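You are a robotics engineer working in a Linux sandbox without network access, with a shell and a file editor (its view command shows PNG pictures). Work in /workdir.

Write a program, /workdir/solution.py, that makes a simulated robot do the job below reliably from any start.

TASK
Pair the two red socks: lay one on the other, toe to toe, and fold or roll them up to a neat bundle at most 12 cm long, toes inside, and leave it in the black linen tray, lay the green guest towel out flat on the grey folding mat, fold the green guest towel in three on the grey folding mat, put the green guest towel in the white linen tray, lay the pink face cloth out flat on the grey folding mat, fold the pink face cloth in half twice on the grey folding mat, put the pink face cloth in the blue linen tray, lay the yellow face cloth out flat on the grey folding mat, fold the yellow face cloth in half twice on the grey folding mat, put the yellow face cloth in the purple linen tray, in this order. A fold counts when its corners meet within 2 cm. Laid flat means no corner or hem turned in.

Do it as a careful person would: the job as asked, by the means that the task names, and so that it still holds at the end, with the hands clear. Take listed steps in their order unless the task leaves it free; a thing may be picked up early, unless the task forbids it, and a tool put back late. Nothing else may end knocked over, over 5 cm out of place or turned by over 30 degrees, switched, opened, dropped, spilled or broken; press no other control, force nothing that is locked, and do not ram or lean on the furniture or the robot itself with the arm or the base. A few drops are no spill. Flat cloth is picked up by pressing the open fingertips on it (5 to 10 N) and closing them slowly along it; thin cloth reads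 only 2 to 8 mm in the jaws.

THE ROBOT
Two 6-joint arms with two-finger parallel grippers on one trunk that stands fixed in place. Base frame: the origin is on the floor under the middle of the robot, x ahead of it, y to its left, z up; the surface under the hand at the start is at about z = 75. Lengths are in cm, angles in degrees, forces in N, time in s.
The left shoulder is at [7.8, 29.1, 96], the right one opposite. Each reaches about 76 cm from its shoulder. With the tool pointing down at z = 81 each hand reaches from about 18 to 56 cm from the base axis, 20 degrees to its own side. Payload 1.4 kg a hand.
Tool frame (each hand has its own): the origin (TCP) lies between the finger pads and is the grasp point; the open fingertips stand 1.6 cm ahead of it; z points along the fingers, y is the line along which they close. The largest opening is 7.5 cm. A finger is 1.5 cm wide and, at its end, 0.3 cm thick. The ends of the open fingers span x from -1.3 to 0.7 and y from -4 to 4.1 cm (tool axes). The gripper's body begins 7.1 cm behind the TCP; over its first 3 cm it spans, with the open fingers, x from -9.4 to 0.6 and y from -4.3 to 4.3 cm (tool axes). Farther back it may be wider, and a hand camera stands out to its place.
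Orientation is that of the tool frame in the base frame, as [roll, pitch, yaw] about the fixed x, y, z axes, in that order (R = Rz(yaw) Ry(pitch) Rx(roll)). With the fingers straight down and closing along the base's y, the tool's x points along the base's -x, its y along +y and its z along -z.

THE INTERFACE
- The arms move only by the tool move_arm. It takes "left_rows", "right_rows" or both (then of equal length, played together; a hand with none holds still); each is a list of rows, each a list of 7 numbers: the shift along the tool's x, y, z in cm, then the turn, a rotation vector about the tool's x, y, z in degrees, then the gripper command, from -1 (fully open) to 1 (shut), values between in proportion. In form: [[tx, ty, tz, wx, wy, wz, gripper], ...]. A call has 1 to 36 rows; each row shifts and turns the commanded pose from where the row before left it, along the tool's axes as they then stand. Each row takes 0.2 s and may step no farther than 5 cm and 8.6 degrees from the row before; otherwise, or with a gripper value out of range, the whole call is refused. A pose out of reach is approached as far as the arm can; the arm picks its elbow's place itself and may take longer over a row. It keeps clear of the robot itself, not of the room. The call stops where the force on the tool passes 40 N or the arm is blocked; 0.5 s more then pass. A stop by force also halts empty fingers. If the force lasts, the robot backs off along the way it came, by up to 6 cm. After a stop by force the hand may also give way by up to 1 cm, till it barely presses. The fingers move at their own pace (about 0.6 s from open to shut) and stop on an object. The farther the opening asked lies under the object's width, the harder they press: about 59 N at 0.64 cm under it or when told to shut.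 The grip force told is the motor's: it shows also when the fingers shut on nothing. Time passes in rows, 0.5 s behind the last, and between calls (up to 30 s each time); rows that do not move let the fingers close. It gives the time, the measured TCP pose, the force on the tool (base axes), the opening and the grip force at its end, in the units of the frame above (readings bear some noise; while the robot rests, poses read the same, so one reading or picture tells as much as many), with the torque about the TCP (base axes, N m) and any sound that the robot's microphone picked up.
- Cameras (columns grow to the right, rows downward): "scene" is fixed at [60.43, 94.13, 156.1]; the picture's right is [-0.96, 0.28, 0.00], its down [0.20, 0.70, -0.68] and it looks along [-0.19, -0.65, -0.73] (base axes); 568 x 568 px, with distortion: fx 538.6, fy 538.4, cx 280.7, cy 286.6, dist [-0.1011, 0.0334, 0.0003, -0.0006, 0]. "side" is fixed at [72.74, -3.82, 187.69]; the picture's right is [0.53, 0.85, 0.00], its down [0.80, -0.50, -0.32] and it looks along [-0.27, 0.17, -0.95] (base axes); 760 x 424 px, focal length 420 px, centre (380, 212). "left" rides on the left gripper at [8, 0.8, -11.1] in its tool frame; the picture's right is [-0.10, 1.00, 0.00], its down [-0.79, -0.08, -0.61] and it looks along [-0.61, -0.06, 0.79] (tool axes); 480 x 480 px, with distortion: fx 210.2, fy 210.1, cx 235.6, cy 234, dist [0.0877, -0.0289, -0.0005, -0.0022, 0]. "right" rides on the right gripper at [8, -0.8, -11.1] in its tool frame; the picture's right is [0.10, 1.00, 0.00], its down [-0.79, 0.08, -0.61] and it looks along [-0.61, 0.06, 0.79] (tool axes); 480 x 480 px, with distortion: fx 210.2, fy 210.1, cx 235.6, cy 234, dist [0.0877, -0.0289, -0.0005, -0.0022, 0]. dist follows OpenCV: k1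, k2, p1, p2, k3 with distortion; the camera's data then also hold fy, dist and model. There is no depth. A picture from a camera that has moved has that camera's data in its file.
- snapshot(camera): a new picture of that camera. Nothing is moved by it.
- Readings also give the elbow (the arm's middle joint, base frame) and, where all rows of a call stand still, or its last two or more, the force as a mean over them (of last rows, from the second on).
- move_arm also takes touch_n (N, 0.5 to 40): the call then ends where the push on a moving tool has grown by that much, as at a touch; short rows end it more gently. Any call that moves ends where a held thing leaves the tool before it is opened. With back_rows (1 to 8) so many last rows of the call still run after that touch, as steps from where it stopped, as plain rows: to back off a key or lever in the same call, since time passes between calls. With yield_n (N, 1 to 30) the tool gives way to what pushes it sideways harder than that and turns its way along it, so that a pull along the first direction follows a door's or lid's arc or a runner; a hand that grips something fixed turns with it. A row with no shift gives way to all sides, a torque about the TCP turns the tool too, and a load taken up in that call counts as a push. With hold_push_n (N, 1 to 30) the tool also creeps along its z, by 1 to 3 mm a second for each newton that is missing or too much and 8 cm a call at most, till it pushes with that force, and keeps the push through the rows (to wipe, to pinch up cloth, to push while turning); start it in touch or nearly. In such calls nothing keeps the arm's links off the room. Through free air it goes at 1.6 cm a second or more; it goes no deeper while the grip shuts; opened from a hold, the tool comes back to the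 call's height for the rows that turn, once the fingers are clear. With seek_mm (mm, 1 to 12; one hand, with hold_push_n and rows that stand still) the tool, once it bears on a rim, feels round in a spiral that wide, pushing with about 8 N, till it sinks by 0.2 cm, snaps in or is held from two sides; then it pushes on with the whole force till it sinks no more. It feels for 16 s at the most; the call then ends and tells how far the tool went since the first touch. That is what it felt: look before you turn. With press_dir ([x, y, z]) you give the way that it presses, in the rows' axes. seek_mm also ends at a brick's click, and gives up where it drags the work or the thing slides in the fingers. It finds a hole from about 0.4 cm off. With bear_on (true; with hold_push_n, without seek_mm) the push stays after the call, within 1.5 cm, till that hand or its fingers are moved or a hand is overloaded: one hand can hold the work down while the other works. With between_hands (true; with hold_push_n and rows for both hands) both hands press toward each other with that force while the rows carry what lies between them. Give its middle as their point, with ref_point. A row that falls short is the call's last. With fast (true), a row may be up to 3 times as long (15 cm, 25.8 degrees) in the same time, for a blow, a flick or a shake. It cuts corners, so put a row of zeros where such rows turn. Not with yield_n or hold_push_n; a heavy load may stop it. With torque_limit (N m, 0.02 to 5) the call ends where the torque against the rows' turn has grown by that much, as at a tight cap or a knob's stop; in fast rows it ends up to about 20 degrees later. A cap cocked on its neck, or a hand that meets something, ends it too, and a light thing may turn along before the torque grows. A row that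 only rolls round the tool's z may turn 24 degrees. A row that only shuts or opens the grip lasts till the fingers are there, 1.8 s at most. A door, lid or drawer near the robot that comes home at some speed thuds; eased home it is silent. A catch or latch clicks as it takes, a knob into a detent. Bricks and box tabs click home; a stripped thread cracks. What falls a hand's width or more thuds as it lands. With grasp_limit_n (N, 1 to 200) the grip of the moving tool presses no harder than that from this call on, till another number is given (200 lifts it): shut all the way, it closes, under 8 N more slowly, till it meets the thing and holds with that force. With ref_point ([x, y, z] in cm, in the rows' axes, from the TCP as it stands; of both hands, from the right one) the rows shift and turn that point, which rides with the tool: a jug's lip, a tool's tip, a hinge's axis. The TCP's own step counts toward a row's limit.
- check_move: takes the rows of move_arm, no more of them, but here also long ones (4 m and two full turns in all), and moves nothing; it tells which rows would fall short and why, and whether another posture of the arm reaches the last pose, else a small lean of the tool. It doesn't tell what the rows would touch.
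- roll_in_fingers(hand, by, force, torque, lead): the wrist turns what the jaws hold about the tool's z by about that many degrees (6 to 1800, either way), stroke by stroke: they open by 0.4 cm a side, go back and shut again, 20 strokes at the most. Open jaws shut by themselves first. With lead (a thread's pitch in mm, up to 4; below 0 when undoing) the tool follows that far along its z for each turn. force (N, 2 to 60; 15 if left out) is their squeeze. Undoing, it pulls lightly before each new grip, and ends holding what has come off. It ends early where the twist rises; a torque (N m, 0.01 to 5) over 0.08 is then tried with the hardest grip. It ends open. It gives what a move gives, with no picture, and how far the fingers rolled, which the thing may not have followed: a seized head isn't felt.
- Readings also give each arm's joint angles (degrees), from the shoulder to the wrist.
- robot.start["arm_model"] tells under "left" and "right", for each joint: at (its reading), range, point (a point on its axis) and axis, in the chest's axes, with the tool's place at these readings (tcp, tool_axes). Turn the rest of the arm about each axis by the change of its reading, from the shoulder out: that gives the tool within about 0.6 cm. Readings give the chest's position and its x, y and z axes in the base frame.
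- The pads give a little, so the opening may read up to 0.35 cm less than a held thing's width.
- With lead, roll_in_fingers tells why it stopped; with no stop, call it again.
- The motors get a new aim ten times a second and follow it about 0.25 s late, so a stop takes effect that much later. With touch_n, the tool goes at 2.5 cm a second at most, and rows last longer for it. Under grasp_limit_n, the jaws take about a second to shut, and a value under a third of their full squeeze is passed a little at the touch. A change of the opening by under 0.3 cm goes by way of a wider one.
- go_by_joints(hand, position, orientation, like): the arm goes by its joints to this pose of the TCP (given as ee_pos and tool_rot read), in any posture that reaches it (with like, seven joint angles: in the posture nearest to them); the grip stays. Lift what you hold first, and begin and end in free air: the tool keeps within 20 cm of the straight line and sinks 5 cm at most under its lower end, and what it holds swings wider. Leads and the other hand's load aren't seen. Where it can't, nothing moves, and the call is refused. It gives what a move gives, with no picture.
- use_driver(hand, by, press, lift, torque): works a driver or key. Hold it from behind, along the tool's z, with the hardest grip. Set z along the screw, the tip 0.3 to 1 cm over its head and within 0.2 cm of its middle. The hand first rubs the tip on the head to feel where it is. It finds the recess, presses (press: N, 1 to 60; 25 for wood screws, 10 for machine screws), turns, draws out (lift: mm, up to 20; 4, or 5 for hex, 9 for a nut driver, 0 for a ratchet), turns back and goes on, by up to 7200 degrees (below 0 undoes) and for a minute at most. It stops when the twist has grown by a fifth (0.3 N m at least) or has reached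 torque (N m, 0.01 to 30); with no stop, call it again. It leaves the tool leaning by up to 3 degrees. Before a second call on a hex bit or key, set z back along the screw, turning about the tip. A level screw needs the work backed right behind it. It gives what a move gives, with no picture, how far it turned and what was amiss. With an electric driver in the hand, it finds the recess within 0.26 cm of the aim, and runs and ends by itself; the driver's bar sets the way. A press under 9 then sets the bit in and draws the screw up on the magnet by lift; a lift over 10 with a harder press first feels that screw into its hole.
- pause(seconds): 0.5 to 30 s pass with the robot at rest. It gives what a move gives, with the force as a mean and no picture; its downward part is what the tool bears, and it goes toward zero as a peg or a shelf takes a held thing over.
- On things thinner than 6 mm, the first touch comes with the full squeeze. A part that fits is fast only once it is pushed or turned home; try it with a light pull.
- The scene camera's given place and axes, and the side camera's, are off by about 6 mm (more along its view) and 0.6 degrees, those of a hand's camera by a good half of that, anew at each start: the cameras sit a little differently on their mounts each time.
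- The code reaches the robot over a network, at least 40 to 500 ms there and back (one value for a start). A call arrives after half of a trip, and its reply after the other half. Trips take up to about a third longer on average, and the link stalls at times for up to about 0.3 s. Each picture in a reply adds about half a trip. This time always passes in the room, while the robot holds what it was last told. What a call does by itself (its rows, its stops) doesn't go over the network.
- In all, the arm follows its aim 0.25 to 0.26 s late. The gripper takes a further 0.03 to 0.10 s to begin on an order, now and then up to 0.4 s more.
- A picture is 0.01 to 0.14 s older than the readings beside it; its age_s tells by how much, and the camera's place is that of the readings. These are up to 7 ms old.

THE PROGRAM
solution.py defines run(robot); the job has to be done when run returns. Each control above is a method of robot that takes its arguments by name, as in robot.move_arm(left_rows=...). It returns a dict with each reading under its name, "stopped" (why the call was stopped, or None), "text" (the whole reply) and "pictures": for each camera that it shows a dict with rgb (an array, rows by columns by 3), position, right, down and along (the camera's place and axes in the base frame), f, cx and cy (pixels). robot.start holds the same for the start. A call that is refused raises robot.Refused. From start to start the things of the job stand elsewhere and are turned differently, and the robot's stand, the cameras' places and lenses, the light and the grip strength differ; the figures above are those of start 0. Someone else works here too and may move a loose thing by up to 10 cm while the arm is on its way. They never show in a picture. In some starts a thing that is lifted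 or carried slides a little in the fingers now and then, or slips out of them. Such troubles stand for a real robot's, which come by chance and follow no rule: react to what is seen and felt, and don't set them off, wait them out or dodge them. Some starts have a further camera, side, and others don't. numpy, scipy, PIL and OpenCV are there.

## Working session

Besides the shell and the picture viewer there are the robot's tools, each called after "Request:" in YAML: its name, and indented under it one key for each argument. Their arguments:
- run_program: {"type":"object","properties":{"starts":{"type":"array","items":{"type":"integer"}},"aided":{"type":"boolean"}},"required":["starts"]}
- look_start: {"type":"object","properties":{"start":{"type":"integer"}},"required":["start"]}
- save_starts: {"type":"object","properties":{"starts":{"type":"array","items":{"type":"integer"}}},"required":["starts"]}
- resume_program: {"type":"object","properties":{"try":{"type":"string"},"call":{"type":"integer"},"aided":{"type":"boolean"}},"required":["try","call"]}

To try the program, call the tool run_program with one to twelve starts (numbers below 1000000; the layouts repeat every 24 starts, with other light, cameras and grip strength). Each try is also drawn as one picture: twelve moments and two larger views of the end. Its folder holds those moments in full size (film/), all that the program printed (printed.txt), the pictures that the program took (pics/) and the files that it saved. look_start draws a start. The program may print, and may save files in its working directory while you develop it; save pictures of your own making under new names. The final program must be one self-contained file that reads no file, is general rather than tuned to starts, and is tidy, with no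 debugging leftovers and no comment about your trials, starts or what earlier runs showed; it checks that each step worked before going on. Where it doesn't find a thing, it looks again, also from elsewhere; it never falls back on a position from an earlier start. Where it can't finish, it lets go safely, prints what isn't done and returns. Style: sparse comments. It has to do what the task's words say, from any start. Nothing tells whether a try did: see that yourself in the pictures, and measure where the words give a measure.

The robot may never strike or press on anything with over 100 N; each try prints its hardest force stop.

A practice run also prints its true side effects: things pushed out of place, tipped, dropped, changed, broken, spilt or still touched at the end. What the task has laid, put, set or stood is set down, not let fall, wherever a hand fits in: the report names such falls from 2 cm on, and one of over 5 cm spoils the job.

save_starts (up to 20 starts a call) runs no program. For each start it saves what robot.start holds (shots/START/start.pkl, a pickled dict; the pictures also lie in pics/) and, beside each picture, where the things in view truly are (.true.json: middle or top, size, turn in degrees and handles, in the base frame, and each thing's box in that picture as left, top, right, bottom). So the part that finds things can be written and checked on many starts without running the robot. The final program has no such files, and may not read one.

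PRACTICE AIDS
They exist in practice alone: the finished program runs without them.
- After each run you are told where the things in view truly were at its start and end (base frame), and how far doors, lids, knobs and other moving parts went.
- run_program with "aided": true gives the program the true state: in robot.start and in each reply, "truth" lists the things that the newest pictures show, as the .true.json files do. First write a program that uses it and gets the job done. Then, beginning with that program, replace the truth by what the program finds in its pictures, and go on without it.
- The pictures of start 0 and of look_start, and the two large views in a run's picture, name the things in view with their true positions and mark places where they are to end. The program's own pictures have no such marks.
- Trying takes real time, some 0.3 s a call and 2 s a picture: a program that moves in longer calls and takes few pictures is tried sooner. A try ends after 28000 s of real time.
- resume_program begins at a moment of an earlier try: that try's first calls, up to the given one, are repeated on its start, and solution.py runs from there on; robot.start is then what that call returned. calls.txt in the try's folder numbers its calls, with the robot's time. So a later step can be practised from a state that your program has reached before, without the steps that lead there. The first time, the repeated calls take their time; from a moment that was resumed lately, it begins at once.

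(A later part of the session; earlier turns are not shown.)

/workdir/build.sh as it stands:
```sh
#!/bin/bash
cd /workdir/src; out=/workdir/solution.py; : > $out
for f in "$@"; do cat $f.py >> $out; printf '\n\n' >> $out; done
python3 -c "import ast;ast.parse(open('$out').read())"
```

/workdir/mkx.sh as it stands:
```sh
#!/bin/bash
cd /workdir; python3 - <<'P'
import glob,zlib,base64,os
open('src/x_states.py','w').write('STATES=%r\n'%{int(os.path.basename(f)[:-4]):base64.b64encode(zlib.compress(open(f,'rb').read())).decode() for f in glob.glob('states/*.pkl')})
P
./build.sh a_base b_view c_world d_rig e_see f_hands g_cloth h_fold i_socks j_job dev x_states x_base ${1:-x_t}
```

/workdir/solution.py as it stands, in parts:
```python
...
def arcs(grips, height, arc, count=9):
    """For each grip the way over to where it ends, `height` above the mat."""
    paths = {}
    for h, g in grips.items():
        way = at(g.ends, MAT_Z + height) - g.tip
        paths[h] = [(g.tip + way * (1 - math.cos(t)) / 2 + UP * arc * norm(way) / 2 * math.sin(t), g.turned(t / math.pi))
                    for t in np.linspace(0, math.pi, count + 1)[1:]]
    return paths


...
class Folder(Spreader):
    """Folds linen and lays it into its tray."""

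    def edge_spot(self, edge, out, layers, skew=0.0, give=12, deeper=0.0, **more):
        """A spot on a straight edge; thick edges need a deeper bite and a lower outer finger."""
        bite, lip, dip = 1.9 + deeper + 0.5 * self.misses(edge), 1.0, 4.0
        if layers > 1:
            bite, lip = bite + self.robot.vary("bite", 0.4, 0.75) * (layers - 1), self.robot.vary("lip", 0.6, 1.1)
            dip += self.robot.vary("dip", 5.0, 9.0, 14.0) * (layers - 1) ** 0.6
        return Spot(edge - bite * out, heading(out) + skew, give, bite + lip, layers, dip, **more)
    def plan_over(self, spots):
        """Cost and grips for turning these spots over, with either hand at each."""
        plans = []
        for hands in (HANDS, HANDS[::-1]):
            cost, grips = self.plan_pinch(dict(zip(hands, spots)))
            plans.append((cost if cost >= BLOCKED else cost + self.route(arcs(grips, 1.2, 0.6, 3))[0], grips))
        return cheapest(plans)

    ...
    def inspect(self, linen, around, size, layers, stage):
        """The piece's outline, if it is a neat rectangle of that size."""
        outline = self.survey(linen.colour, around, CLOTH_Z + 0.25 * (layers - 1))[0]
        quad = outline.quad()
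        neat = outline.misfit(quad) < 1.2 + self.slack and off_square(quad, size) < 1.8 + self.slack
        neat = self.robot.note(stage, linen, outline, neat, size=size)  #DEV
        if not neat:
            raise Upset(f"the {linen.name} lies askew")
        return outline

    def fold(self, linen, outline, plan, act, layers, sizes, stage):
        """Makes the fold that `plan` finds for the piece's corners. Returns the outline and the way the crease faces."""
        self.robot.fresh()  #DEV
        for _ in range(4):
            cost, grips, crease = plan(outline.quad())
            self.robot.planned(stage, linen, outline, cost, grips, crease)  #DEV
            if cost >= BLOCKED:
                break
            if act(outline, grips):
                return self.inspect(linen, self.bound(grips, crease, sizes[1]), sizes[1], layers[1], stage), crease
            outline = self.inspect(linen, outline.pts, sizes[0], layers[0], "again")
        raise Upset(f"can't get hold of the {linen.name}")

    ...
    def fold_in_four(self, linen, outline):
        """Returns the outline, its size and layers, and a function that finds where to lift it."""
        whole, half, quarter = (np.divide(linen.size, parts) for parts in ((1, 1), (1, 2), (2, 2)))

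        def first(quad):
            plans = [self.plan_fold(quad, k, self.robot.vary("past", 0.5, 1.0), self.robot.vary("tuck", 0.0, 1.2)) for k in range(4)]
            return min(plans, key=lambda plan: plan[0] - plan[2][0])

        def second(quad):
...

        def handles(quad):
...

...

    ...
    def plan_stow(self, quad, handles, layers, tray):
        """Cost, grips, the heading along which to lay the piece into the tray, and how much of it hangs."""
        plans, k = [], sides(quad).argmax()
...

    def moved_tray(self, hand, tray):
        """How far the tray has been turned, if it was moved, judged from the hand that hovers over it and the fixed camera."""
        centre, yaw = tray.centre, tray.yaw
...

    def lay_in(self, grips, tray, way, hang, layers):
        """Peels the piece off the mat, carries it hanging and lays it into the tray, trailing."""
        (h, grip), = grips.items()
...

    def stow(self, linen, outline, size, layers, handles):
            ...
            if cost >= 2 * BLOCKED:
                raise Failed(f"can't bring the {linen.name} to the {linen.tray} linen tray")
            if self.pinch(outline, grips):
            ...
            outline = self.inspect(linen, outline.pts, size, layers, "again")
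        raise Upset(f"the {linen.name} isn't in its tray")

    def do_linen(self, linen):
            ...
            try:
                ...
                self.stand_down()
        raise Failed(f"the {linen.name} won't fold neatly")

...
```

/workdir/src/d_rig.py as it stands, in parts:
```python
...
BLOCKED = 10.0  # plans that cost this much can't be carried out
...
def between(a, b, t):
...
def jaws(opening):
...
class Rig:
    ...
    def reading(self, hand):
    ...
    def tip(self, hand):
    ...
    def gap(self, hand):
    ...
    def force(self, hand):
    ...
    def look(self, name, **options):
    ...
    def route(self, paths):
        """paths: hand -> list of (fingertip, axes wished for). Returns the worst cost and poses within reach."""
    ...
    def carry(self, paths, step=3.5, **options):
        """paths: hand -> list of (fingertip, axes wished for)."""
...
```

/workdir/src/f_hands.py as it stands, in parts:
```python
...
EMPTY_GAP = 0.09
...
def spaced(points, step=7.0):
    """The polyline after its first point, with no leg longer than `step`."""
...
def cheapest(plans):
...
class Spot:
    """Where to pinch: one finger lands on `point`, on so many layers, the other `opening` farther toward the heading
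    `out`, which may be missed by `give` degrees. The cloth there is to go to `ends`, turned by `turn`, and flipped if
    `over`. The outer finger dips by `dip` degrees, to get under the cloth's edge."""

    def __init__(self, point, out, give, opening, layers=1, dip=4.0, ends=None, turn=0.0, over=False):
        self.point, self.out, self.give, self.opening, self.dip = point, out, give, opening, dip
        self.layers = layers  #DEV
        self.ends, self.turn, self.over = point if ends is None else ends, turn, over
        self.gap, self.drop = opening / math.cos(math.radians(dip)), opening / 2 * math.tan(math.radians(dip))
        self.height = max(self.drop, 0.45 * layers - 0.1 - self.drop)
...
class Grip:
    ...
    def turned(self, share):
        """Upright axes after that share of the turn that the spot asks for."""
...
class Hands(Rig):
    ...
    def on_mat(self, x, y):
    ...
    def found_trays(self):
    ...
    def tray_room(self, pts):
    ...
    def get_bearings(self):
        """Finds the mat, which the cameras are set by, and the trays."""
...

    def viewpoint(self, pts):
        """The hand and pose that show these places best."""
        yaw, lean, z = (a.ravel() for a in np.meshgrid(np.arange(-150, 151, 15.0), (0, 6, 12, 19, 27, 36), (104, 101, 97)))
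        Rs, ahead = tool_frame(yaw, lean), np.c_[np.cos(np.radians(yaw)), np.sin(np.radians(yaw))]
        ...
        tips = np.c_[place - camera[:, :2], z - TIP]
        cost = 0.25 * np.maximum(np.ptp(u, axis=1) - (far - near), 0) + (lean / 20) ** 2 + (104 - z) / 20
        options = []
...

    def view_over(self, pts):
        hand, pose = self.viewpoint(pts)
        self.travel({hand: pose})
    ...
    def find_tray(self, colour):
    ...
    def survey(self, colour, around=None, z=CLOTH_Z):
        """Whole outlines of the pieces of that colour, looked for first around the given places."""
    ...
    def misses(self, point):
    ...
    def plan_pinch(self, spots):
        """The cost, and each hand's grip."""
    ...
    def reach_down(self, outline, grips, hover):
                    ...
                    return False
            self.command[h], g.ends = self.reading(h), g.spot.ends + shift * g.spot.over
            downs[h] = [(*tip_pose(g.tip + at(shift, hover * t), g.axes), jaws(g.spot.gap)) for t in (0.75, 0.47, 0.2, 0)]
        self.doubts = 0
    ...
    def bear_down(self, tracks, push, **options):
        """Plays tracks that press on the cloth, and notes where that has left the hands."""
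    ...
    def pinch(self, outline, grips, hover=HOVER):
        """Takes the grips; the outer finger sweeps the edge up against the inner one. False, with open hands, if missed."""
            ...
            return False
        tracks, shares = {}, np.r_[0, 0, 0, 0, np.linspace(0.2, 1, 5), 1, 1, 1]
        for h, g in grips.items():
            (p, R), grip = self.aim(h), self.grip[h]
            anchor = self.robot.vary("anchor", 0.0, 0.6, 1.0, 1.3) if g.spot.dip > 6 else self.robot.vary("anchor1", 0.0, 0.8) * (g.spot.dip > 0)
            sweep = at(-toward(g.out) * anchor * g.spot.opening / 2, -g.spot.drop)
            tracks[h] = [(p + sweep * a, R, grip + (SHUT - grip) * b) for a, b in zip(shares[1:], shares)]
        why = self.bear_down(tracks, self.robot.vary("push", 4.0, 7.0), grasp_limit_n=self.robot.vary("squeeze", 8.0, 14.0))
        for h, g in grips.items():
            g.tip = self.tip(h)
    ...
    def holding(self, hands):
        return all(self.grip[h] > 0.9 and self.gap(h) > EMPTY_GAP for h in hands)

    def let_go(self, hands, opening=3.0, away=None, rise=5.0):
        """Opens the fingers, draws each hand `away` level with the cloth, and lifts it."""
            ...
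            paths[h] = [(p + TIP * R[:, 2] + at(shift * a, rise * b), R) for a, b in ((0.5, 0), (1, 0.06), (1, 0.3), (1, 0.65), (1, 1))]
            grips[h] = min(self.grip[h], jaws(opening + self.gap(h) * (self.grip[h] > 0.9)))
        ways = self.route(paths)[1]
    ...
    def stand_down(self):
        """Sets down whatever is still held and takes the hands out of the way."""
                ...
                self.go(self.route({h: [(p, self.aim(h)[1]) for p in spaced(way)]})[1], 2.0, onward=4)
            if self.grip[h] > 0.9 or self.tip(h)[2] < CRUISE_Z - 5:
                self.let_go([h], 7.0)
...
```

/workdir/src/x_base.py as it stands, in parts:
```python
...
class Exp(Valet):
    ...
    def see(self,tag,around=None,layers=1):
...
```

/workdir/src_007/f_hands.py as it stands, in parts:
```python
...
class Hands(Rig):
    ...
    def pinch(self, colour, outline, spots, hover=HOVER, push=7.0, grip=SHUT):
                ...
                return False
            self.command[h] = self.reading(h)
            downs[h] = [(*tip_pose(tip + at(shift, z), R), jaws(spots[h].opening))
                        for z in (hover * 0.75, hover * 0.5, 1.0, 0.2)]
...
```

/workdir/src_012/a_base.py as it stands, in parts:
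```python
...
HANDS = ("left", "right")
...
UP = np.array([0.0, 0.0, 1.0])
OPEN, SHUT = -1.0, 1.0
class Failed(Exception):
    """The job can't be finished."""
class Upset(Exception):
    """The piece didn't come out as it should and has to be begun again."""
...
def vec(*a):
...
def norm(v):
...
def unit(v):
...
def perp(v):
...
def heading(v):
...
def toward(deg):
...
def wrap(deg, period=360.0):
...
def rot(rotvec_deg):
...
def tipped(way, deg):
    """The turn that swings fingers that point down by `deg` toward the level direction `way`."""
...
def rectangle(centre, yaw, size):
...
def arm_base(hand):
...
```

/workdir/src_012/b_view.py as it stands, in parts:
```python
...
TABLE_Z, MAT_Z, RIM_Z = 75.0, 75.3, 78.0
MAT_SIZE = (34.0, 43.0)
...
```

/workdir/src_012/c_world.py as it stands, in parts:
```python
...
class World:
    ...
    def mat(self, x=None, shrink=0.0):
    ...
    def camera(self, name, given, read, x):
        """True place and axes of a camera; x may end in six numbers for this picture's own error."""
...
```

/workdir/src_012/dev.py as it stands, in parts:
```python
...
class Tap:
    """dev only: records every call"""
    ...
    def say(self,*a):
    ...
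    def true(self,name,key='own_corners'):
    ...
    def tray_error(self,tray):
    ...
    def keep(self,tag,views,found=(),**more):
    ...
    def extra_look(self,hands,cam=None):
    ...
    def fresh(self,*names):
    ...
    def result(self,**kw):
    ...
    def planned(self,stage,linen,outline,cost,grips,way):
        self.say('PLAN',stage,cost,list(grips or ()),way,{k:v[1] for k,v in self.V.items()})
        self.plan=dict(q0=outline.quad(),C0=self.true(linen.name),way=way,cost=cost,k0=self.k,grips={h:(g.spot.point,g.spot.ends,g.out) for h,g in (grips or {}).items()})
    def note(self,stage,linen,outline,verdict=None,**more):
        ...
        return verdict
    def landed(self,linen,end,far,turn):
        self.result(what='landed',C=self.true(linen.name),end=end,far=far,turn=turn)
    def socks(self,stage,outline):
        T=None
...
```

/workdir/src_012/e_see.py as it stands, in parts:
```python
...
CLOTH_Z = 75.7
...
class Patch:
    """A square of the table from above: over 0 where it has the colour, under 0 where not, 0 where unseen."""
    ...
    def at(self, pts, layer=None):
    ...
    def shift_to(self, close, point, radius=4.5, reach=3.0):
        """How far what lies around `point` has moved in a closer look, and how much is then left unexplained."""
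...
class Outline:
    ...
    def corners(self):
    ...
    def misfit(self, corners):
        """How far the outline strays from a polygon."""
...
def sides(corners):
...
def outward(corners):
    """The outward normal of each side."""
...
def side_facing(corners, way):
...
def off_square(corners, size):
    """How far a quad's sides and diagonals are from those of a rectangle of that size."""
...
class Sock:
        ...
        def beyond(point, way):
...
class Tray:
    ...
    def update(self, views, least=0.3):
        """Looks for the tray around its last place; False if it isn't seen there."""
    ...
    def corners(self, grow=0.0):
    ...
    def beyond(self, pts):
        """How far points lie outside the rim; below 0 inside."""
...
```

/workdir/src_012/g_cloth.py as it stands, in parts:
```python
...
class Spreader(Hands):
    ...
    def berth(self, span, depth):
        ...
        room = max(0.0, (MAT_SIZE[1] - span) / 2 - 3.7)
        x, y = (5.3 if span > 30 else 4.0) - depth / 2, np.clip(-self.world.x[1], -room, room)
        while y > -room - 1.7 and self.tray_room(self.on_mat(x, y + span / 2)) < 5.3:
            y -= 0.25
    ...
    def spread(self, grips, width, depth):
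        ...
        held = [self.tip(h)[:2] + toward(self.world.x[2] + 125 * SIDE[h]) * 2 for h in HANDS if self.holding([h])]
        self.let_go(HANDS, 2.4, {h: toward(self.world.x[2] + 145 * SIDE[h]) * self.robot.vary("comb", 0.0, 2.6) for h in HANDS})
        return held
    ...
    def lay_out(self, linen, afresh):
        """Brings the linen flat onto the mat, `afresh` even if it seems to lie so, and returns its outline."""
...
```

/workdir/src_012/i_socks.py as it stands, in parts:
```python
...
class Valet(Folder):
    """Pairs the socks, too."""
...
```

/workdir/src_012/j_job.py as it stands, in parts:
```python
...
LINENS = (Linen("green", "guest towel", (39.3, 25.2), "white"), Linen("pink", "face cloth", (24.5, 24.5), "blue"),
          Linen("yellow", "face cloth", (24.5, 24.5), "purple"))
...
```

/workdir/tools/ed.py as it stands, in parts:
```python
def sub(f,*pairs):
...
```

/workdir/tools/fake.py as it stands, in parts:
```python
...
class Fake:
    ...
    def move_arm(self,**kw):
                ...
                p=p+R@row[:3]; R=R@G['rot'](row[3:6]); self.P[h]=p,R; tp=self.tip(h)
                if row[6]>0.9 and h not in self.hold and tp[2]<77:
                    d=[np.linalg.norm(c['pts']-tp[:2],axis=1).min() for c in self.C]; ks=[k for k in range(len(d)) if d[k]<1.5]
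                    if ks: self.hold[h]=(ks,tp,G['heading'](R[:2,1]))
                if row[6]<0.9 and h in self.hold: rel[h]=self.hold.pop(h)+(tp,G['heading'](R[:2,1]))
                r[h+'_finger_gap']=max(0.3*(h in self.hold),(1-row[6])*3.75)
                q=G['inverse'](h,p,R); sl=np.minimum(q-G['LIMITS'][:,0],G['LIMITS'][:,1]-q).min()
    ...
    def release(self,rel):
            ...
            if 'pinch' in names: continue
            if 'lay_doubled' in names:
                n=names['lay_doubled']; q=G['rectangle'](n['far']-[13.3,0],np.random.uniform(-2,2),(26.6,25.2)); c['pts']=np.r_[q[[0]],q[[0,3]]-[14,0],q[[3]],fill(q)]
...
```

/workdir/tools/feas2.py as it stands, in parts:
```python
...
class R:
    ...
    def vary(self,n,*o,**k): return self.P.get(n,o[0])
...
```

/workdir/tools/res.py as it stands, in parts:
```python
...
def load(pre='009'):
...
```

```bash
cd /workdir; export OMP_NUM_THREADS=1; python3 - <<'P'
import sys,re,glob; sys.path.insert(0,'tools')
from res import *
import cv2
R=load('012'); ks=[]
for r in R:
    if r['what'] in('sockstowed',) or (r['what']=='sockfold' and r['length']<13):
        F=np.array(r['F'])[...,:2].reshape(-1,2).astype(np.float32); T=np.array(r['T'])
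        s=[np.round(sorted(np.linalg.norm(np.diff(np.array(f)[:3,:2],axis=0),axis=1)),1).tolist() for f in r['F']]
        print(r['no'],r['k'],r['what'],r['length'],'foot',s,np.round(sorted(cv2.minAreaRect(F)[1]),1),'toe z',T[:,0,2]-75.3,'toe-centre',np.round(np.linalg.norm(T[:,0,:2]-r['centre'],axis=1),1),'toes',round(np.linalg.norm(T[0,0]-T[1,0]),1),{k:v for k,v in r['V'].items() if k in('short','inner','cover','heeldip')})
        ks.append('012_start%d/v/%03d_*'%(r['no'],r['k']))
open('/tmp/ks','w').write(' '.join(ks))
e=np.array([[float(x) for x in m.split(',')] for f in glob.glob('runs/012_start*/say.txt') for l in open(f) if '] over ' in l for m in re.findall(r'\[([-\d.]+,[-\d.]+,[-\d.]+)\]',l)[::2]])
print(len(e),e.mean(0),e.std(0))
P
set -f; TOP=10 GAM=1 python3 tools/vs.py 6 220 $(cat /tmp/ks)
```

```text
43 8 sockfold 10.228 foot [[6.4, 8.4], [6.2, 7.1]] [7.9 9.5] toe z [1.5 1.1] toe-centre [2.2 1.7] toes 2.0 {'short': 4.8, 'inner': 1.8, 'heeldip': 18.0, 'cover': 0.8}
43 12 sockstowed 11.884 foot [[6.5, 8.4], [6.0, 6.9]] [ 7.2 11.3] toe z [2.  1.3] toe-centre [2.2 0.3] toes 2.2 {'short': 4.8, 'inner': 1.8, 'heeldip': 18.0, 'cover': 0.8}
62 8 sockfold 10.657 foot [[6.7, 8.5], [6.2, 7.6]] [ 8.3 10.4] toe z [1.5 1. ] toe-centre [2.9 2.6] toes 0.8 {'short': 4.8, 'inner': 1.0, 'heeldip': 18.0, 'cover': -0.5}
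62 12 sockstowed 13.933 foot [[7.0, 9.8], [6.4, 8.1]] [ 8.4 10.9] toe z [1.2 1.1] toe-centre [3.  3.1] toes 0.9 {'short': 4.8, 'inner': 1.0, 'heeldip': 18.0, 'cover': -0.5}
72 8 sockfold 9.737 foot [[6.3, 8.2], [5.6, 6.2]] [8.  9.2] toe z [1.4 1. ] toe-centre [3.8 2.8] toes 1.5 {'short': 3.8, 'inner': 1.8, 'heeldip': 12.0, 'cover': 0.8}
72 12 sockstowed 11.376 foot [[6.6, 8.7], [6.9, 7.0]] [7.1 9.5] toe z [1.6 1.3] toe-centre [3.3 2.7] toes 1.1 {'short': 3.8, 'inner': 1.8, 'heeldip': 12.0, 'cover': 0.8}
74 8 sockfold 10.46 foot [[6.7, 8.6], [6.3, 7.5]] [ 7.4 10. ] toe z [1.8 1.1] toe-centre [3.8 1.8] toes 2.1 {'short': 4.8, 'inner': 1.8, 'heeldip': 18.0, 'cover': -0.5}
74 12 sockstowed 14.128 foot [[6.2, 9.3], [6.1, 8.1]] [ 7.1 12.4] toe z [2.2 1.2] toe-centre [3.3 2.1] toes 1.6 {'short': 4.8, 'inner': 1.8, 'heeldip': 18.0, 'cover': -0.5}
75 8 sockfold 9.977 foot [[7.1, 7.1], [6.3, 6.6]] [ 7.4 10.1] toe z [1.5 1.4] toe-centre [4.6 3.8] toes 2.9 {'short': 4.8, 'inner': 1.0, 'heeldip': 18.0, 'cover': -1.5}
76 8 sockfold 11.405 foot [[6.1, 6.9], [6.6, 8.1]] [ 6.7 11.6] toe z [1.1 1.5] toe-centre [1. 3.] toes 2.0 {'short': 4.8, 'inner': 1.0, 'heeldip': 18.0, 'cover': -0.5}
76 12 sockstowed 13.351 foot [[6.7, 7.3], [6.5, 8.7]] [ 6.7 11.5] toe z [1.3 1.7] toe-centre [0.8 1.9] toes 2.5 {'short': 4.8, 'inner': 1.0, 'heeldip': 18.0, 'cover': -0.5}
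77 8 sockfold 11.022 foot [[6.5, 8.1], [6.4, 7.0]] [ 7.  10.8] toe z [1.2 1. ] toe-centre [4.3 0.9] toes 3.4 {'short': 3.8, 'inner': 1.0, 'heeldip': 12.0, 'cover': -1.5}
77 12 sockstowed 11.676 foot [[6.6, 10.2], [6.3, 10.3]] [ 7.1 10.5] toe z [1.6 1.3] toe-centre [5.5 1.2] toes 4.3 {'short': 3.8, 'inner': 1.0, 'heeldip': 12.0, 'cover': -1.5}
81 8 sockfold 11.458 foot [[6.7, 8.0], [6.6, 7.9]] [ 8.  11.2] toe z [1.3 1.7] toe-centre [1.4 3.2] toes 2.2 {'short': 3.8, 'inner': 1.0, 'heeldip': 12.0, 'cover': -1.5}
81 12 sockstowed 11.197 foot [[6.9, 7.0], [5.8, 8.6]] [ 6.8 11.2] toe z [1.7 2.3] toe-centre [1.  1.8] toes 1.9 {'short': 3.8, 'inner': 1.0, 'heeldip': 12.0, 'cover': -1.5}
84 8 sockfold 11.059 foot [[6.5, 8.4], [6.2, 7.4]] [ 7.4 11.1] toe z [1.8 1.2] toe-centre [3.6 2.5] toes 1.3 {'short': 4.8, 'inner': 1.0, 'heeldip': 12.0, 'cover': 0.8}
84 12 sockstowed 12.883 foot [[6.7, 8.9], [6.7, 6.8]] [ 6.9 11.9] toe z [2.6 1.7] toe-centre [2.2 1.6] toes 1.1 {'short': 4.8, 'inner': 1.0, 'heeldip': 12.0, 'cover': 0.8}
96 [ 0.11041667 -0.021875    0.146875  ] [0.26476372 0.2642612  0.19997558]
17
```

View /workdir/view/a.png

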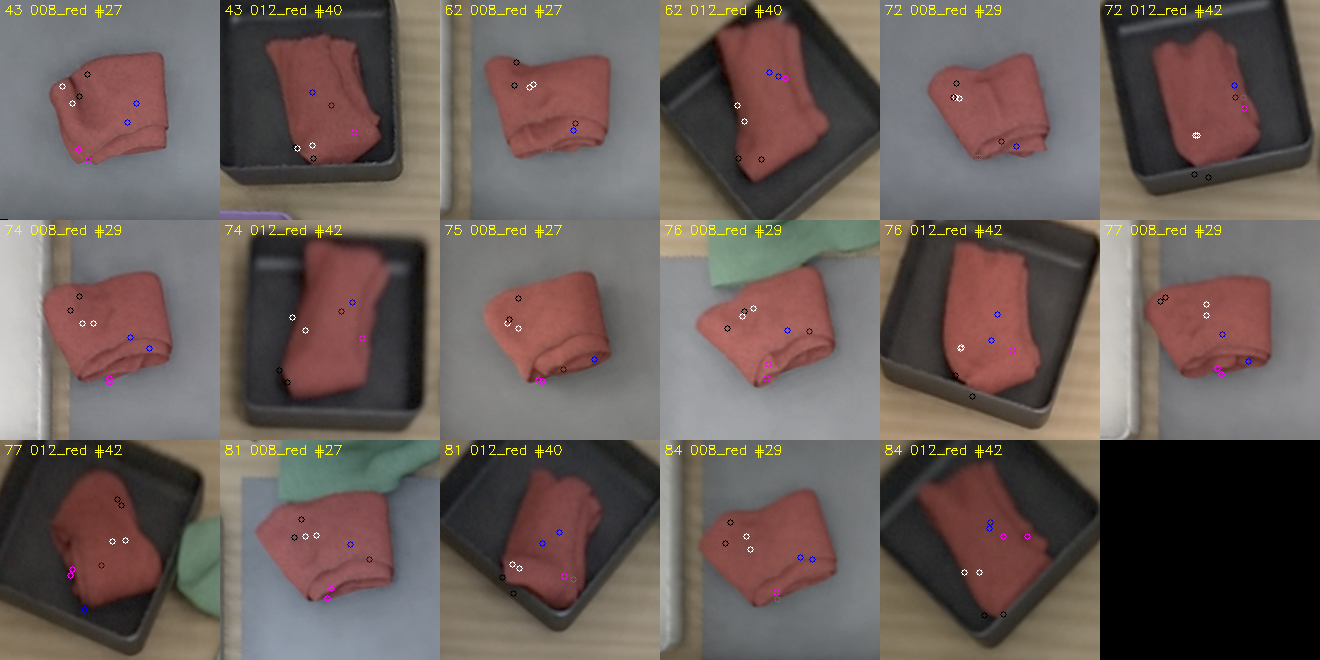

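```bash
cd /workdir; mkdir -p src_019; cp src/*.py src_019/; cat > src/h_fold.py <<'P'
# ---------------------------------------------------------------- folding and putting away

BITE = 2.6  # from the cloth's edge to the inner finger
LAYER = 0.55
SKEWS = (10, 30, 45, 60, 75)  # how far from square to the edge the fingers may close on a corner
HAUL_Z, HAUL_SLACK = 12.0, 4.9  # a towel hauled at this height trails by that much


def arcs(grips, height, arc, count=9):
    """For each grip the way over to where it ends, `height` above the mat."""
    paths = {}
    for h, g in grips.items():
        start = g.tip + at(g.spot.haul, 0)
        way = at(g.ends, MAT_Z + height) - start
        paths[h] = [(start + way * (1 - math.cos(t)) / 2 + UP * arc * norm(way) / 2 * math.sin(t), g.turned(t / math.pi))
                    for t in np.linspace(0, math.pi, count + 1)[1:]]
        if norm(g.spot.haul):
            lifts = [(g.tip + UP * 7 + at(unit(way) * 2.5, 0), 0), (start + UP * HAUL_Z + at(unit(way) * HAUL_SLACK, 0), 0),
                     (start + UP * 7.5 + at(unit(way) * 3.2, 0), 0.15)]
            paths[h][:count // 3 - 1] = [(p, g.turned(t)) for p, t in lifts]
    return paths


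def corner_facing(quad, way):
    return int((quad @ way).argmax())


class Folder(Spreader):
    """Folds linen and lays it into its tray."""

    def plan_over(self, spots):
        """Cost and grips for turning these spots over, with either hand at each."""
        plans = []
        for hands in (HANDS, HANDS[::-1]):
            cost, grips = self.plan_pinch(dict(zip(hands, spots)))
            plans.append((cost if cost >= BLOCKED else cost + self.route(arcs(grips, 1.2, 0.6, 3))[0], grips))
        return cheapest(plans)

    def plan_fold(self, quad, k, goals, layers=1, haul=0.0):
        """Cost, grips and outward heading for laying the corners of side k on their goals, after a haul toward that side."""
        (a, b, c, d), out, across = np.roll(quad, -k, 0), outward(quad)[k], unit(goals[1] - goals[0])
        best = (9 * BLOCKED, None)
        for skews in sorted(itertools.product(SKEWS, repeat=2), key=sum):
            if sum(skews) / 40 >= best[0]:
                break
            spots = []
            for s, corner, goal, mark, skew in zip((1, -1), (a, b), goals, (d, c), skews):
                bite = BITE + 0.4 * self.misses(corner)
                spots.append(Spot(corner + bite * (s * unit(b - a) - out), heading(out) - s * skew, 6,
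                                  bite / np.abs(toward(skew)).max() + 1.0, layers, 4.0 if layers == 1 else 18.0,
                                  goal + bite * (s * across - perp(across)) + haul * out, 2 * s * skew, True, mark, haul * out))
            cost, grips = self.plan_over(spots)
            best = cheapest([best, (cost + sum(skews) / 40, grips)])
        return (*best, out)

    def plan_narrow_fold(self, quad, way, crease):
        """The same for one hand and the short, double side that faces `way`; it is taken near its open corner."""
        k = side_facing(quad, way)
        (a, b, c, d), out = np.roll(quad, -k, 0), outward(quad)[k]
        corner, along, goal = min(((a, unit(b - a), d), (b, unit(a - b), c)), key=lambda end: end[0] @ crease)
        bite, inset = BITE + 0.1 + 0.4 * self.misses(corner), self.robot.vary("inset", 3.0, 4.0)
        spot = Spot(corner + inset * along - bite * out, heading(out), 6, bite + 1.0, 2, 18.0,
                    goal + inset * along + (bite - self.robot.vary("past", 0.0, 0.5)) * out, over=True, mark=goal)
        return (*self.plan_over([spot]), out)

    def drift(self, outline, grips):
        """How far the cloth under each hand's goal has been dragged, seen with the flap in the air."""
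        cameras = list(grips) + ["scene"] * any(norm(g.spot.haul) > 0 for g in grips.values())
        views, shifts = [self.look(name, **({"own": False} if name in HANDS else {})) for name in cameras], {}
        for h, g in grips.items():
            close = Patch(views if len(views) > len(grips) else views[cameras.index(h):][:1], outline.patch.colour,
                          g.spot.mark + g.spot.haul, 6, outline.patch.z)
            close.origin = close.origin - g.spot.haul
            shift, off = outline.patch.shift_to(close, g.spot.mark, 3.5)
            self.robot.say("drift", h, shift, off, close.seen.mean())  #DEV
            if off < 0.08 and close.at(rectangle(g.spot.mark, 0, (3, 3)), close.seen.astype(np.float32)).min() > 0.5:
                shifts[h] = shift
        self.robot.keep("drift", views); self.robot.drifted(outline, grips, shifts)  #DEV
        return {h: at(shifts.get(h, next(iter(shifts.values()), (0, 0))), 0) for h in grips}

    def turn_over(self, outline, grips, height, arc):
        if not self.pinch(outline, grips):
            return False
        paths = arcs(grips, height, arc)
        if all(g.spot.mark is not None for g in grips.values()):
            self.carry({h: path[:-3] for h, path in paths.items()}, 2.5)
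            paths = {h: [(p + shift, R) for p, R in paths[h][-3:]] for h, shift in self.drift(outline, grips).items()}
        self.carry(paths, 2.5)
        self.robot.say("over", *[x for h in grips for x in (self.tip(h) - paths[h][-1][0], self.force(h), self.gap(h))]); self.robot.ended(outline, grips)  #DEV
        self.let_go(grips, 3.0)
        return True

    def inspect(self, linen, around, size, layers, stage):
        """The piece's outline, if it is a neat rectangle of that size."""
        outline = self.survey(linen.colour, around, CLOTH_Z + 0.25 * (layers - 1))[0]
        quad = outline.quad()
        neat = outline.misfit(quad) < 1.2 + self.slack and off_square(quad, size) < 1.8 + self.slack
        neat = self.robot.note(stage, linen, outline, neat, size=size)  #DEV
        if not neat:
            raise Upset(f"the {linen.name} lies askew")
        return outline

    def fold(self, linen, outline, plan, layers, sizes, stage):
        """Makes the fold that `plan` finds for the piece's corners. Returns the outline and the way the crease faces."""
        self.robot.fresh()  #DEV
        for _ in range(4):
            cost, grips, crease = plan(outline.quad())
            self.robot.planned(stage, linen, outline, cost, grips, crease)  #DEV
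            if cost >= BLOCKED:
                break
            if self.turn_over(outline, grips, 0.75 + LAYER * layers[0], 0.55 + 0.05 * (len(grips) == 1)):
                middle = np.mean([g.ends for g in grips.values()], 0)
                hauled = outline.pts + next(iter(grips.values())).spot.haul
                return self.inspect(linen, hauled[(hauled - middle) @ crease < 11], sizes[1], layers[1], stage), crease
            outline = self.inspect(linen, outline.pts, sizes[0], layers[0], "again")
        raise Upset(f"can't get hold of the {linen.name}")

    def fold_in_four(self, linen, outline):
        """Returns the outline, its size and layers, and a function that finds where to lift it."""
        whole, half, quarter = (np.divide(linen.size, parts) for parts in ((1, 1), (1, 2), (2, 2)))
        side = toward(self.world.x[2] + 90) * (1 if outline.centre[1] < 8 else -1)

        def first(quad):
            # set off toward the side that stays put, the top layer comes out even when it has gone round the second fold
            k = side_facing(quad, toward(self.world.x[2]))
            goals = np.roll(quad, -k, 0)[:1:-1] + self.robot.vary("tuck", 0.8, 0.4) * side + self.robot.vary("short", 0.3) * outward(quad)[k]
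            return self.plan_fold(quad, k, goals)

        def second(quad):
            plans = [self.plan_narrow_fold(quad, s * side, crease) for s in (-1, 1)]
            return plans[0] if plans[0][0] < BLOCKED else plans[1]

        def handles(quad):
            by = self.robot.vary("by", "mid", "corner")
            k, corner = side_facing(quad, -spine), quad[corner_facing(quad, -spine - crease)]
            if by == "corner":
                return [(corner, unit(corner - quad.mean(0)), self.robot.vary("cbite", 4.6))]
            return [(np.roll(quad, -k, 0)[:2].mean(0) - self.robot.vary("off", 0.0, 1.0) * crease, outward(quad)[k], self.robot.vary("sbite", 3.5))]

        outline, crease = self.fold(linen, outline, first, (1, 2), (whole, half), "half")
        self.robot.corner_looks(outline, [-crease + s * side for s in (1, -1)])  #DEV
        outline, spine = self.fold(linen, outline, second, (2, 4), (half, quarter), "quarter")
        self.robot.corner_looks(outline, [-crease - spine])  #DEV
        return outline, quarter, 4, handles

    def fold_in_three(self, linen, outline):
        whole, part, third = (np.multiply(linen.size, (share, 1)) for share in (1, 2 / 3, 1 / 3))
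        inward = toward(self.world.x[2] - math.copysign(90, self.world.x[1]))

        def haul(quad, k, flap):
            """How far to draw the towel in for both hands to reach its outer end, with the crease still on the mat."""
            ends = (quad - self.on_mat(0, 0)) @ inward
            return min(max(np.abs(quad[:, 1]).max() - 17, 4.0), MAT_SIZE[1] / 2 - 2 - (ends.max() - flap))

        def first(quad):
            k = side_facing(quad, inward)
            a, b, c, d = np.roll(quad, -k, 0)
            goals = np.array([d, c]) + outward(quad)[k] * (third[0] + self.robot.vary("short", 0.8))
            return self.plan_fold(quad, k, goals, 1, haul(quad, k, third[0] - 0.4))

        def second(quad):
            plans = []
            for layers, way in ((1, -crease), (2, crease)):
                k = side_facing(quad, way)
                goals = np.roll(quad, -k, 0)[:1:-1] + outward(quad)[k] * self.robot.vary("short", 0.3)
                plans.append(self.plan_fold(quad, k, goals, layers, haul(quad, k, third[0]) * (layers - 1)))
                if plans[-1][0] < BLOCKED:
                    break
            return plans[-1]

        def handles(quad):
            ks = [side_facing(quad, s * perp(crease)) for s in (1, -1)]
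            return [(np.roll(quad, -k, 0)[:2].mean(0), outward(quad)[k], self.robot.vary("sbite", 3.2)) for k in ks]

        outline, crease = self.fold(linen, outline, first, (1, 2), (whole, part), "part")
        outline, spine = self.fold(linen, outline, second, (2, 3), (part, third), "third")
        self.robot.corner_looks(outline, [-spine + s * perp(spine) for s in (1, -1)])  #DEV
        return outline, third, 3, handles

    def plan_stow(self, quad, handles, layers, tray):
        """Cost, grips, the heading along which to lay the piece into the tray, and how much of it hangs."""
        plans, k = [], sides(quad).argmax()
        lie = heading(quad[(k + 1) % 4] - quad[k] + quad[(k + 2) % 4] - quad[(k + 3) % 4])
        for (edge, out, bite), side in itertools.product(handles, range(0, 4, 1 + (tray.size[0] > tray.size[1]))):
            shortest, bite = wrap(tray.yaw + 90 * side - lie), bite + 0.4 * self.misses(edge)
            for h, turn in itertools.product(HANDS, (shortest, shortest - math.copysign(360, shortest))):
                spot = Spot(edge - bite * out, heading(out), 8, bite + 1.0, layers, self.robot.vary("sdip", 8.0) * layers, turn=turn)
                way = heading(out) + turn
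                spot.ends = tray.centre + rot([0, 0, turn])[:2, :2] @ (spot.point - quad.mean(0)) + self.robot.vary("ahead", 0.0) * toward(way)
                if abs(turn) < 230 and norm(spot.ends - arm_base(h)) < 70:
                    cost, grips = self.plan_pinch({h: spot})
                    R, hang = grips[h].turned(1), ((spot.point - quad) @ out).max()
                    cost += 2 * self.route({h: [(at(spot.ends - toward(way) * hang, MAT_Z + hang + 5), R),
                                                (at(spot.ends, MAT_Z + 1.5), R)]})[0]
                    plans.append((cost + abs(turn) / 180, grips, way, hang))
        return cheapest(plans + [(99.0, None, 0.0, 0.0)])

    def moved_tray(self, hand, tray):
        """How far the tray has been turned, if it was moved, judged from the hand that hovers over it and the fixed camera."""
        centre, yaw = tray.centre, tray.yaw
        views = [self.look(hand), self.look("scene")]
        seen = tray.update(views)
        self.robot.keep("recheck", views); self.robot.say("recheck", seen, tray.centre - centre, self.robot.tray_error(tray))  #DEV
        if not seen or norm(tray.centre - centre) < 2.5:
            tray.centre, tray.yaw = centre, yaw
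        return wrap(tray.yaw - yaw, 90)

    def lay_in(self, grips, tray, way, hang, layers):
        """Peels the piece off the mat, carries it hanging and lays it into the tray, trailing."""
        (h, grip), = grips.items()
        back, top = at(toward(grip.out + 180), 0), MAT_Z + hang + 5.5
        drag, ends = self.robot.vary("drag", 0.5) + hang / 25, grip.ends - tray.centre
        peel = self.robot.vary("peel", 0.6)
        up = [grip.tip + (peel * back + UP) * hang * t for t in (0.3, 0.6, 0.9)]
        over = spaced([up[-1], at(up[-1], top), at(grip.ends - toward(way) * (hang + drag - 1), top)])
        shares = np.r_[[0] * len(up), np.linspace(0, 1, len(over))]
        self.carry({h: [(p, grip.turned(t)) for p, t in zip(up + over, shares)]}, 3.5)
        turn = self.moved_tray(h, tray)
        self.robot.track("hang", h)  #DEV
        ahead, R = at(toward(way + turn), 0), rot([0, 0, turn]) @ grip.turned(1)
        R2 = tipped(ahead[:2], -self.robot.vary("tilt", 0)) @ R
        end = at(tray.centre, MAT_Z + 0.6 + 0.25 * layers) + rot([0, 0, turn]) @ at(ends, 0)
        run, fall = ahead * (hang + drag - 1), UP * (hang - 1)
        down = [(at(end - run, top), R)] + [(end - run * (1 - t - 0.3 * t * (1 - t)) + fall * (1 - t + 0.3 * t * (1 - t)),
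                                             between((end, R), (end, R2), t)[1]) for t in np.linspace(0, 1, 6)]
        self.carry({h: down}, 2.0)
        self.robot.say("in", self.tip(h) - end, self.force(h), self.gap(h)); self.robot.track("laid", h); self.robot.extra_look(grips)  #DEV
        self.let_go(grips, self.robot.vary("open", 2.5), {h: ahead[:2] * self.robot.vary("leave", 0.0)})

    def stow(self, linen, outline, size, layers, handles):
        tray = self.find_tray(linen.tray)
        self.robot.fresh()  #DEV
        for _ in range(4):
            quad = outline.quad()
            cost, grips, way, hang = self.plan_stow(quad, handles(quad), layers, tray)
            if cost >= BLOCKED:
                self.robot.say('blocked', cost, self.robot.V)  #DEV
                middles = (quad + np.roll(quad, -1, 0)) / 2
                cost, grips, way, hang = self.plan_stow(quad, list(zip(middles, outward(quad), [3.5] * 4)), layers, tray)
                self.robot.V["by"] = (0, "any")  #DEV
            self.robot.planned("stow", linen, outline, cost, grips, toward(way))  #DEV
            if cost >= 2 * BLOCKED:
                raise Failed(f"can't bring the {linen.name} to the {linen.tray} linen tray")
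            if self.pinch(outline, grips):
                self.robot.track("shut", *grips); self.robot.extra_look(grips)  #DEV
                self.lay_in(grips, tray, way, hang, layers)
                outline = self.inspect(linen, tray.corners(), size, layers, "stowed")
                self.robot.track("stowed", *grips); self.robot.say("placed", (outline.centre - tray.centre) @ toward(way), (outline.centre - tray.centre) @ toward(way + 90), tray.beyond(outline.pts).max())  #DEV
                if tray.beyond(outline.pts).max() < 1.0 + self.slack:
                    return
                break
            outline = self.inspect(linen, outline.pts, size, layers, "again")
        raise Upset(f"the {linen.name} isn't in its tray")

    def do_linen(self, linen):
        fold = self.fold_in_three if linen.size[0] > linen.size[1] else self.fold_in_four
        for attempt, self.slack in enumerate((0.0, 0.0, 0.0, 0.3, 0.6, 1.0)):
            try:
                return self.stow(linen, *fold(linen, self.lay_out(linen, attempt > 0)))
            except Upset as upset:
                self.robot.say("UPSET", upset)  #DEV
                self.stand_down()
        raise Failed(f"the {linen.name} won't fold neatly")
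P
python3 - <<'P'
import sys; sys.path.insert(0,'tools')
from ed import *
f='f_hands'
print(open('tools/ed.py').read())
P
```

```text
def sub(f,*pairs):
    s=open('/workdir/src/'+f).read()
    for a,b in zip(pairs[::2],pairs[1::2]):
        assert s.count(a)==1,(f,a,s.count(a)); s=s.replace(a,b)
    open('/workdir/src/'+f,'w').write(s)
def cut(f,a,b,new):
    s=open('/workdir/src/'+f).read(); i=s.index(a); j=s.index(b,i) if b else len(s); open('/workdir/src/'+f,'w').write(s[:i]+new+s[j:])
```

```bash
cd /workdir; export OMP_NUM_THREADS=1; python3 - <<'P'
import sys; sys.path.insert(0,'tools')
from ed import *
sub('f_hands.py',
'''    `over`. The outer finger dips by `dip` degrees, to get under the cloth's edge."""

    def __init__(self, point, out, give, opening, layers=1, dip=4.0, ends=None, turn=0.0, over=False):
        self.point, self.out, self.give, self.opening, self.dip = point, out, give, opening, dip
        self.layers = layers  #DEV
        self.ends, self.turn, self.over = point if ends is None else ends, turn, over
''','''    `over`. The outer finger dips by `dip` degrees, to get under the cloth's edge. `mark` is a corner to aim by, `haul`
    how far the whole piece is drawn along first, and `least` the opening at which the fingers stop."""

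    def __init__(self, point, out, give, opening, layers=1, dip=4.0, ends=None, turn=0.0, over=False, mark=None,
                 haul=(0, 0), least=0.0):
        self.point, self.out, self.give, self.opening, self.layers, self.dip = point, out, give, opening, layers, dip
        self.ends, self.turn, self.over = point if ends is None else ends, turn, over
        self.mark, self.haul, self.least = mark, vec(*haul), least
''',
'''    def viewpoint(self, pts):''','''    def viewpoint(self, pts, heights):''',
'''(0, 6, 12, 19, 27, 36), (104, 101, 97)))''','''(0, 6, 12, 19, 27, 36), heights))''',
'''(104 - z) / 20''','''np.abs(heights[0] - z) / 20''',
'''    def view_over(self, pts):
        hand, pose = self.viewpoint(pts)''','''    def view_over(self, pts, heights=(104, 101, 97)):
        hand, pose = self.viewpoint(pts, heights)''',
'''            self.command[h], g.ends = self.reading(h), g.spot.ends + shift * g.spot.over
''','''            self.command[h] = self.reading(h)
''',
'''        tracks, shares = {}, np.r_[0, 0, 0, 0, np.linspace(0.2, 1, 5), 1, 1, 1]
''','''        tracks, shares = {}, np.r_[0, 0, 0, np.linspace(0, 1, 6 + 3 * any(g.spot.dip > 12 for g in grips.values())), 1, 1, 1]
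''',
'''            anchor = self.robot.vary("anchor", 0.0, 0.6, 1.0, 1.3) if g.spot.dip > 6 else self.robot.vary("anchor1", 0.0, 0.8) * (g.spot.dip > 0)
            sweep = at(-toward(g.out) * anchor * g.spot.opening / 2, -g.spot.drop)
            tracks[h] = [(p + sweep * a, R, grip + (SHUT - grip) * b) for a, b in zip(shares[1:], shares)]
        why = self.bear_down(tracks, self.robot.vary("push", 4.0, 7.0), grasp_limit_n=self.robot.vary("squeeze", 8.0, 14.0))
''','''            sweep, fall = -toward(g.out) * (g.spot.dip > 0) * g.spot.opening / 2, max(g.spot.drop - 0.15 * g.spot.layers, 0.0)
            tracks[h] = [(p + at(sweep * a, -min(g.spot.drop * a, fall)), R, grip + (jaws(g.spot.least) - grip) * b)
                         for a, b in zip(shares[1:], shares)]
        why = self.bear_down(tracks, self.robot.vary("push", 4.0), grasp_limit_n=self.robot.vary("squeeze", 9.0))
''',
'''        return all(self.grip[h] > 0.9 and self.gap(h) > EMPTY_GAP for h in hands)
''','''        return all(self.grip[h] > 0.85 and self.gap(h) > EMPTY_GAP and self.now[h + "_gripper_force"] > 2 for h in hands)
''',
'''self.gap(h) * (self.grip[h] > 0.9)''','''self.gap(h) * (self.grip[h] > 0.85)''',
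'''            if self.grip[h] > 0.9 or self.tip''','''            if self.grip[h] > 0.85 or self.tip''')
sub('h_fold.py','''g.spot.mark, 3.5)''','''g.spot.mark, 3.5 + 1.5 * (norm(g.spot.haul) > 0))''')
sub('g_cloth.py','''        x, y = (5.3 if span > 30 else 4.0) - depth / 2, np.clip(-self.world.x[1], -room, room)
        while y > -room - 1.7 and self.tray_room(self.on_mat(x, y + span / 2)) < 5.3:''',
'''        x, y = (5.6 if span > 30 else 5.0) - depth / 2, np.clip(-self.world.x[1], -room, room)
        while y > -room - 1.7 and self.tray_room(self.on_mat(x, y + span / 2)) < (5.3 if span > 30 else 8.8):''',
'''self.robot.vary("comb", 0.0, 2.6)''','''self.robot.vary("comb", 2.6)''')
sub('dev.py','''    def landed(self,linen,end,far,turn):
        self.result(what='landed',C=self.true(linen.name),end=end,far=far,turn=turn)
''','''    def own(self,colour):
        return self.true({'green':'green guest towel','pink':'pink face cloth','yellow':'yellow face cloth'}.get(colour,'x'))
    def drifted(self,outline,grips,shifts):
        C,C0=self.own(outline.patch.colour),self.plan.get('C0')
        if C is None or C0 is None: return
        for h,g in grips.items():
            i=np.linalg.norm(C0[:,:2]-g.spot.mark,axis=1).argmin(); d=(C-C0)[i,:2]-g.spot.haul
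            self.say('drift true',h,d,'seen',shifts.get(h)); self.result(what='drift',true=d,seen=shifts.get(h),haul=g.spot.haul,way=self.plan['way'],hand=h,outline=C0[i,:2]-g.spot.mark)
    def ended(self,outline,grips):
        self.result(what='ended',C=self.own(outline.patch.colour),tips={h:self.rig.tip(h) for h in grips},gaps={h:self.rig.gap(h) for h in grips},colour=outline.patch.colour)
    def corner_looks(self,outline,ways):
        if not self.P.get('corners'): return
        q=outline.quad()
        for way in ways:
            k=corner_facing(q,way); v=self.rig.view_over(rectangle(q[k]+3*unit(q.mean(0)-q[k]),0,(3,3)),(90,93,87))
            self.keep('corner',[v],[outline],quad=q,corner=k)
    def track(self,tag,h):
        C=self.own(self.plan.get('colour'))
        if C is None: return
        self.say('TRACK',tag,'spread %.1f'%np.linalg.norm(C[:,None]-C,axis=-1).max(),C-self.rig.tip(h) if tag!='stowed' else C-at(C.mean(0),75.4))
        self.result(what='track',tag=tag,C=C,tip=self.rig.tip(h),colour=self.plan['colour'])
''',"self.plan=dict(q0=","self.plan=dict(colour=linen.colour,q0=")
P
cat > src/x_t.py <<'P'
def trial(f,tap):
    run=int(os.getcwd().split('/')[-1][:3]); tap.use_oracle=6; tap.P.update(corners=1,extra=1,tuck=0.8,inset=3.0,past=0.0)
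    tap.P.update({20:dict(by='corner'),21:dict(by='mid',off=0.0),}[run])
    o=f.see('flat'); f.stow(f.L,*f.fold_in_four(f.L,o))
P
cat > src/x_dev.py <<'P'
def run(robot):
    tap=Tap(robot,CAP); f=Valet(tap); tap.rig=f; tap.use_oracle=ORACLE; tap.P.update(FIXED)
    try:
        f.get_bearings()
        tap.say('trays',*[x for t in f.found_trays() for x in (t.colour,t.centre,tap.tray_error(t))])
        for name,job in [('socks',f.do_socks)]+[(L.name,functools.partial(f.do_linen,L)) for L in LINENS]:
            try: tap.say('JOB',name); job(); tap.say('DONE',name)
            except Exception: tap.say('FAILED',traceback.format_exc()[-600:]); f.stand_down()
        f.stand_down(); tap.say('END')
    except (Exception,TimeUp): tap.say('ABORT',traceback.format_exc()[-300:])
CAP=5000; ORACLE=4.0; FIXED=dict(extra=0,corners=1,sockslack=2.5)
P
sed -i "s/            if 'lay_doubled' in names:/            if 'turn_over' in names and any(np.linalg.norm(g.spot.haul) for g in names['turn_over']['grips'].values()):\n                gs=list(names['turn_over']['grips'].values()); a=np.mean([g.spot.point for g in gs],0)+gs[0].spot.haul; P=P+gs[0].spot.haul; u=unit(b-a); t=(P-(a+b)\/2)@u; c['pts']=P-2*np.minimum(t,0)[:,None]*u\n            elif 'lay_doubled' in names:/; s/r\[h+'_finger_gap'\]=max(0.3\*(h in self.hold),(1-row\[6\])\*3.75)/r[h+'_finger_gap']=max(0.5*(h in self.hold),(1-row[6])*3.75); r[h+'_gripper_force']=9.0*(row[6]>0.85)/; s/row\[6\]>0.9 and/row[6]>0.85 and/; s/row\[6\]<0.9 and/row[6]<0.85 and/" tools/fake.py
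./mk.sh; (timeout 500 python3 tools/fake.py 2 PLAN,UPSET,DONE,FAIL,Error,END,ABORT,Failed,blocked > /tmp/f2 2>&1 &  timeout 500 python3 tools/fake.py 5 PLAN,UPSET,DONE,FAIL,Error,END,ABORT,Failed,blocked > /tmp/f5 2>&1; wait); cat /tmp/f2 /tmp/f5 | cut -c1-140
```

```text
[#40 81/4] DONE socks
[#64 134/14] PLAN part 3.04 ['right','left'] [-0.0,1.0] {'short': 0.8}
[#81 169/16] PLAN third 3.74 ['left','right'] [-0.0,-1.0] {'short': 0.3}
[#100 208/18] PLAN stow 2.06 ['right'] [1.0,0.0] {'sbite': 3.2,'sdip': 8.0,'ahead': 0.0}
[#111 237/19] DONE green guest towel
[#135 287/21] PLAN half 1.5 ['right','left'] [1.0,0.1] {'tuck': 0.4,'short': 0.3}
[#151 315/22] PLAN quarter 0.0 ['right'] [0.1,-1.0] {'inset': 3.0,'past': 0.0}
[#165 340/23] PLAN stow 0.26 ['left'] [-0.0,1.0] {'by': 'mid','off': 1.0,'sbite': 3.5,'sdip': 8.0,'ahead': 0.0}
[#176 362/24] DONE pink face cloth
[#200 413/26] PLAN half 1.56 ['right','left'] [1.0,-0.0] {'tuck': 0.4,'short': 0.3}
[#216 442/27] PLAN quarter 0.0 ['right'] [-0.0,-1.0] {'inset': 4.0,'past': 0.5}
[#230 467/27] PLAN stow 0.73 ['left'] [-0.7,0.7] {'by': 'corner','cbite': 4.6,'sdip': 8.0,'ahead': 0.0}
[#241 490/28] DONE yellow face cloth
[#242 493/28] END
cpu 26.992881781999998
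[#40 80/4] DONE socks
[#64 131/12] PLAN part 2.86 ['left','right'] [-0.0,-1.0] {'short': 0.8}
[#79 159/14] PLAN third 3.95 ['left','right'] [0.0,1.0] {'short': 0.3}
[#99 199/15] PLAN stow 1.43 ['left'] [1.0,0.0] {'sbite': 3.2,'sdip': 8.0,'ahead': 0.0}
[#111 226/16] DONE green guest towel
[#127 261/19] PLAN half 1.37 ['right','left'] [1.0,-0.0] {'tuck': 0.4,'short': 0.3}
[#143 290/20] PLAN quarter 0.0 ['left'] [0.0,1.0] {'inset': 3.0,'past': 0.0}
[#157 315/21] PLAN stow 0.79 ['left'] [-0.7,-0.7] {'by': 'corner','cbite': 4.6,'sdip': 8.0,'ahead': 0.0}
[#168 342/22] DONE pink face cloth
[#184 375/23] PLAN half 1.56 ['right','left'] [1.0,0.0] {'tuck': 0.8,'short': 0.3}
[#200 404/24] PLAN quarter 0.05 ['left'] [-0.0,1.0] {'inset': 3.0,'past': 0.5}
[#214 429/25] PLAN stow 1.56 ['left'] [0.7,-0.7] {'by': 'corner','cbite': 4.6,'sdip': 8.0,'ahead': 0.0}
[#226 457/26] DONE yellow face cloth
[#227 459/26] END
cpu 23.217454024000002
```

```bash
cd /workdir; ./mkx.sh
```

```text
(no output)
```

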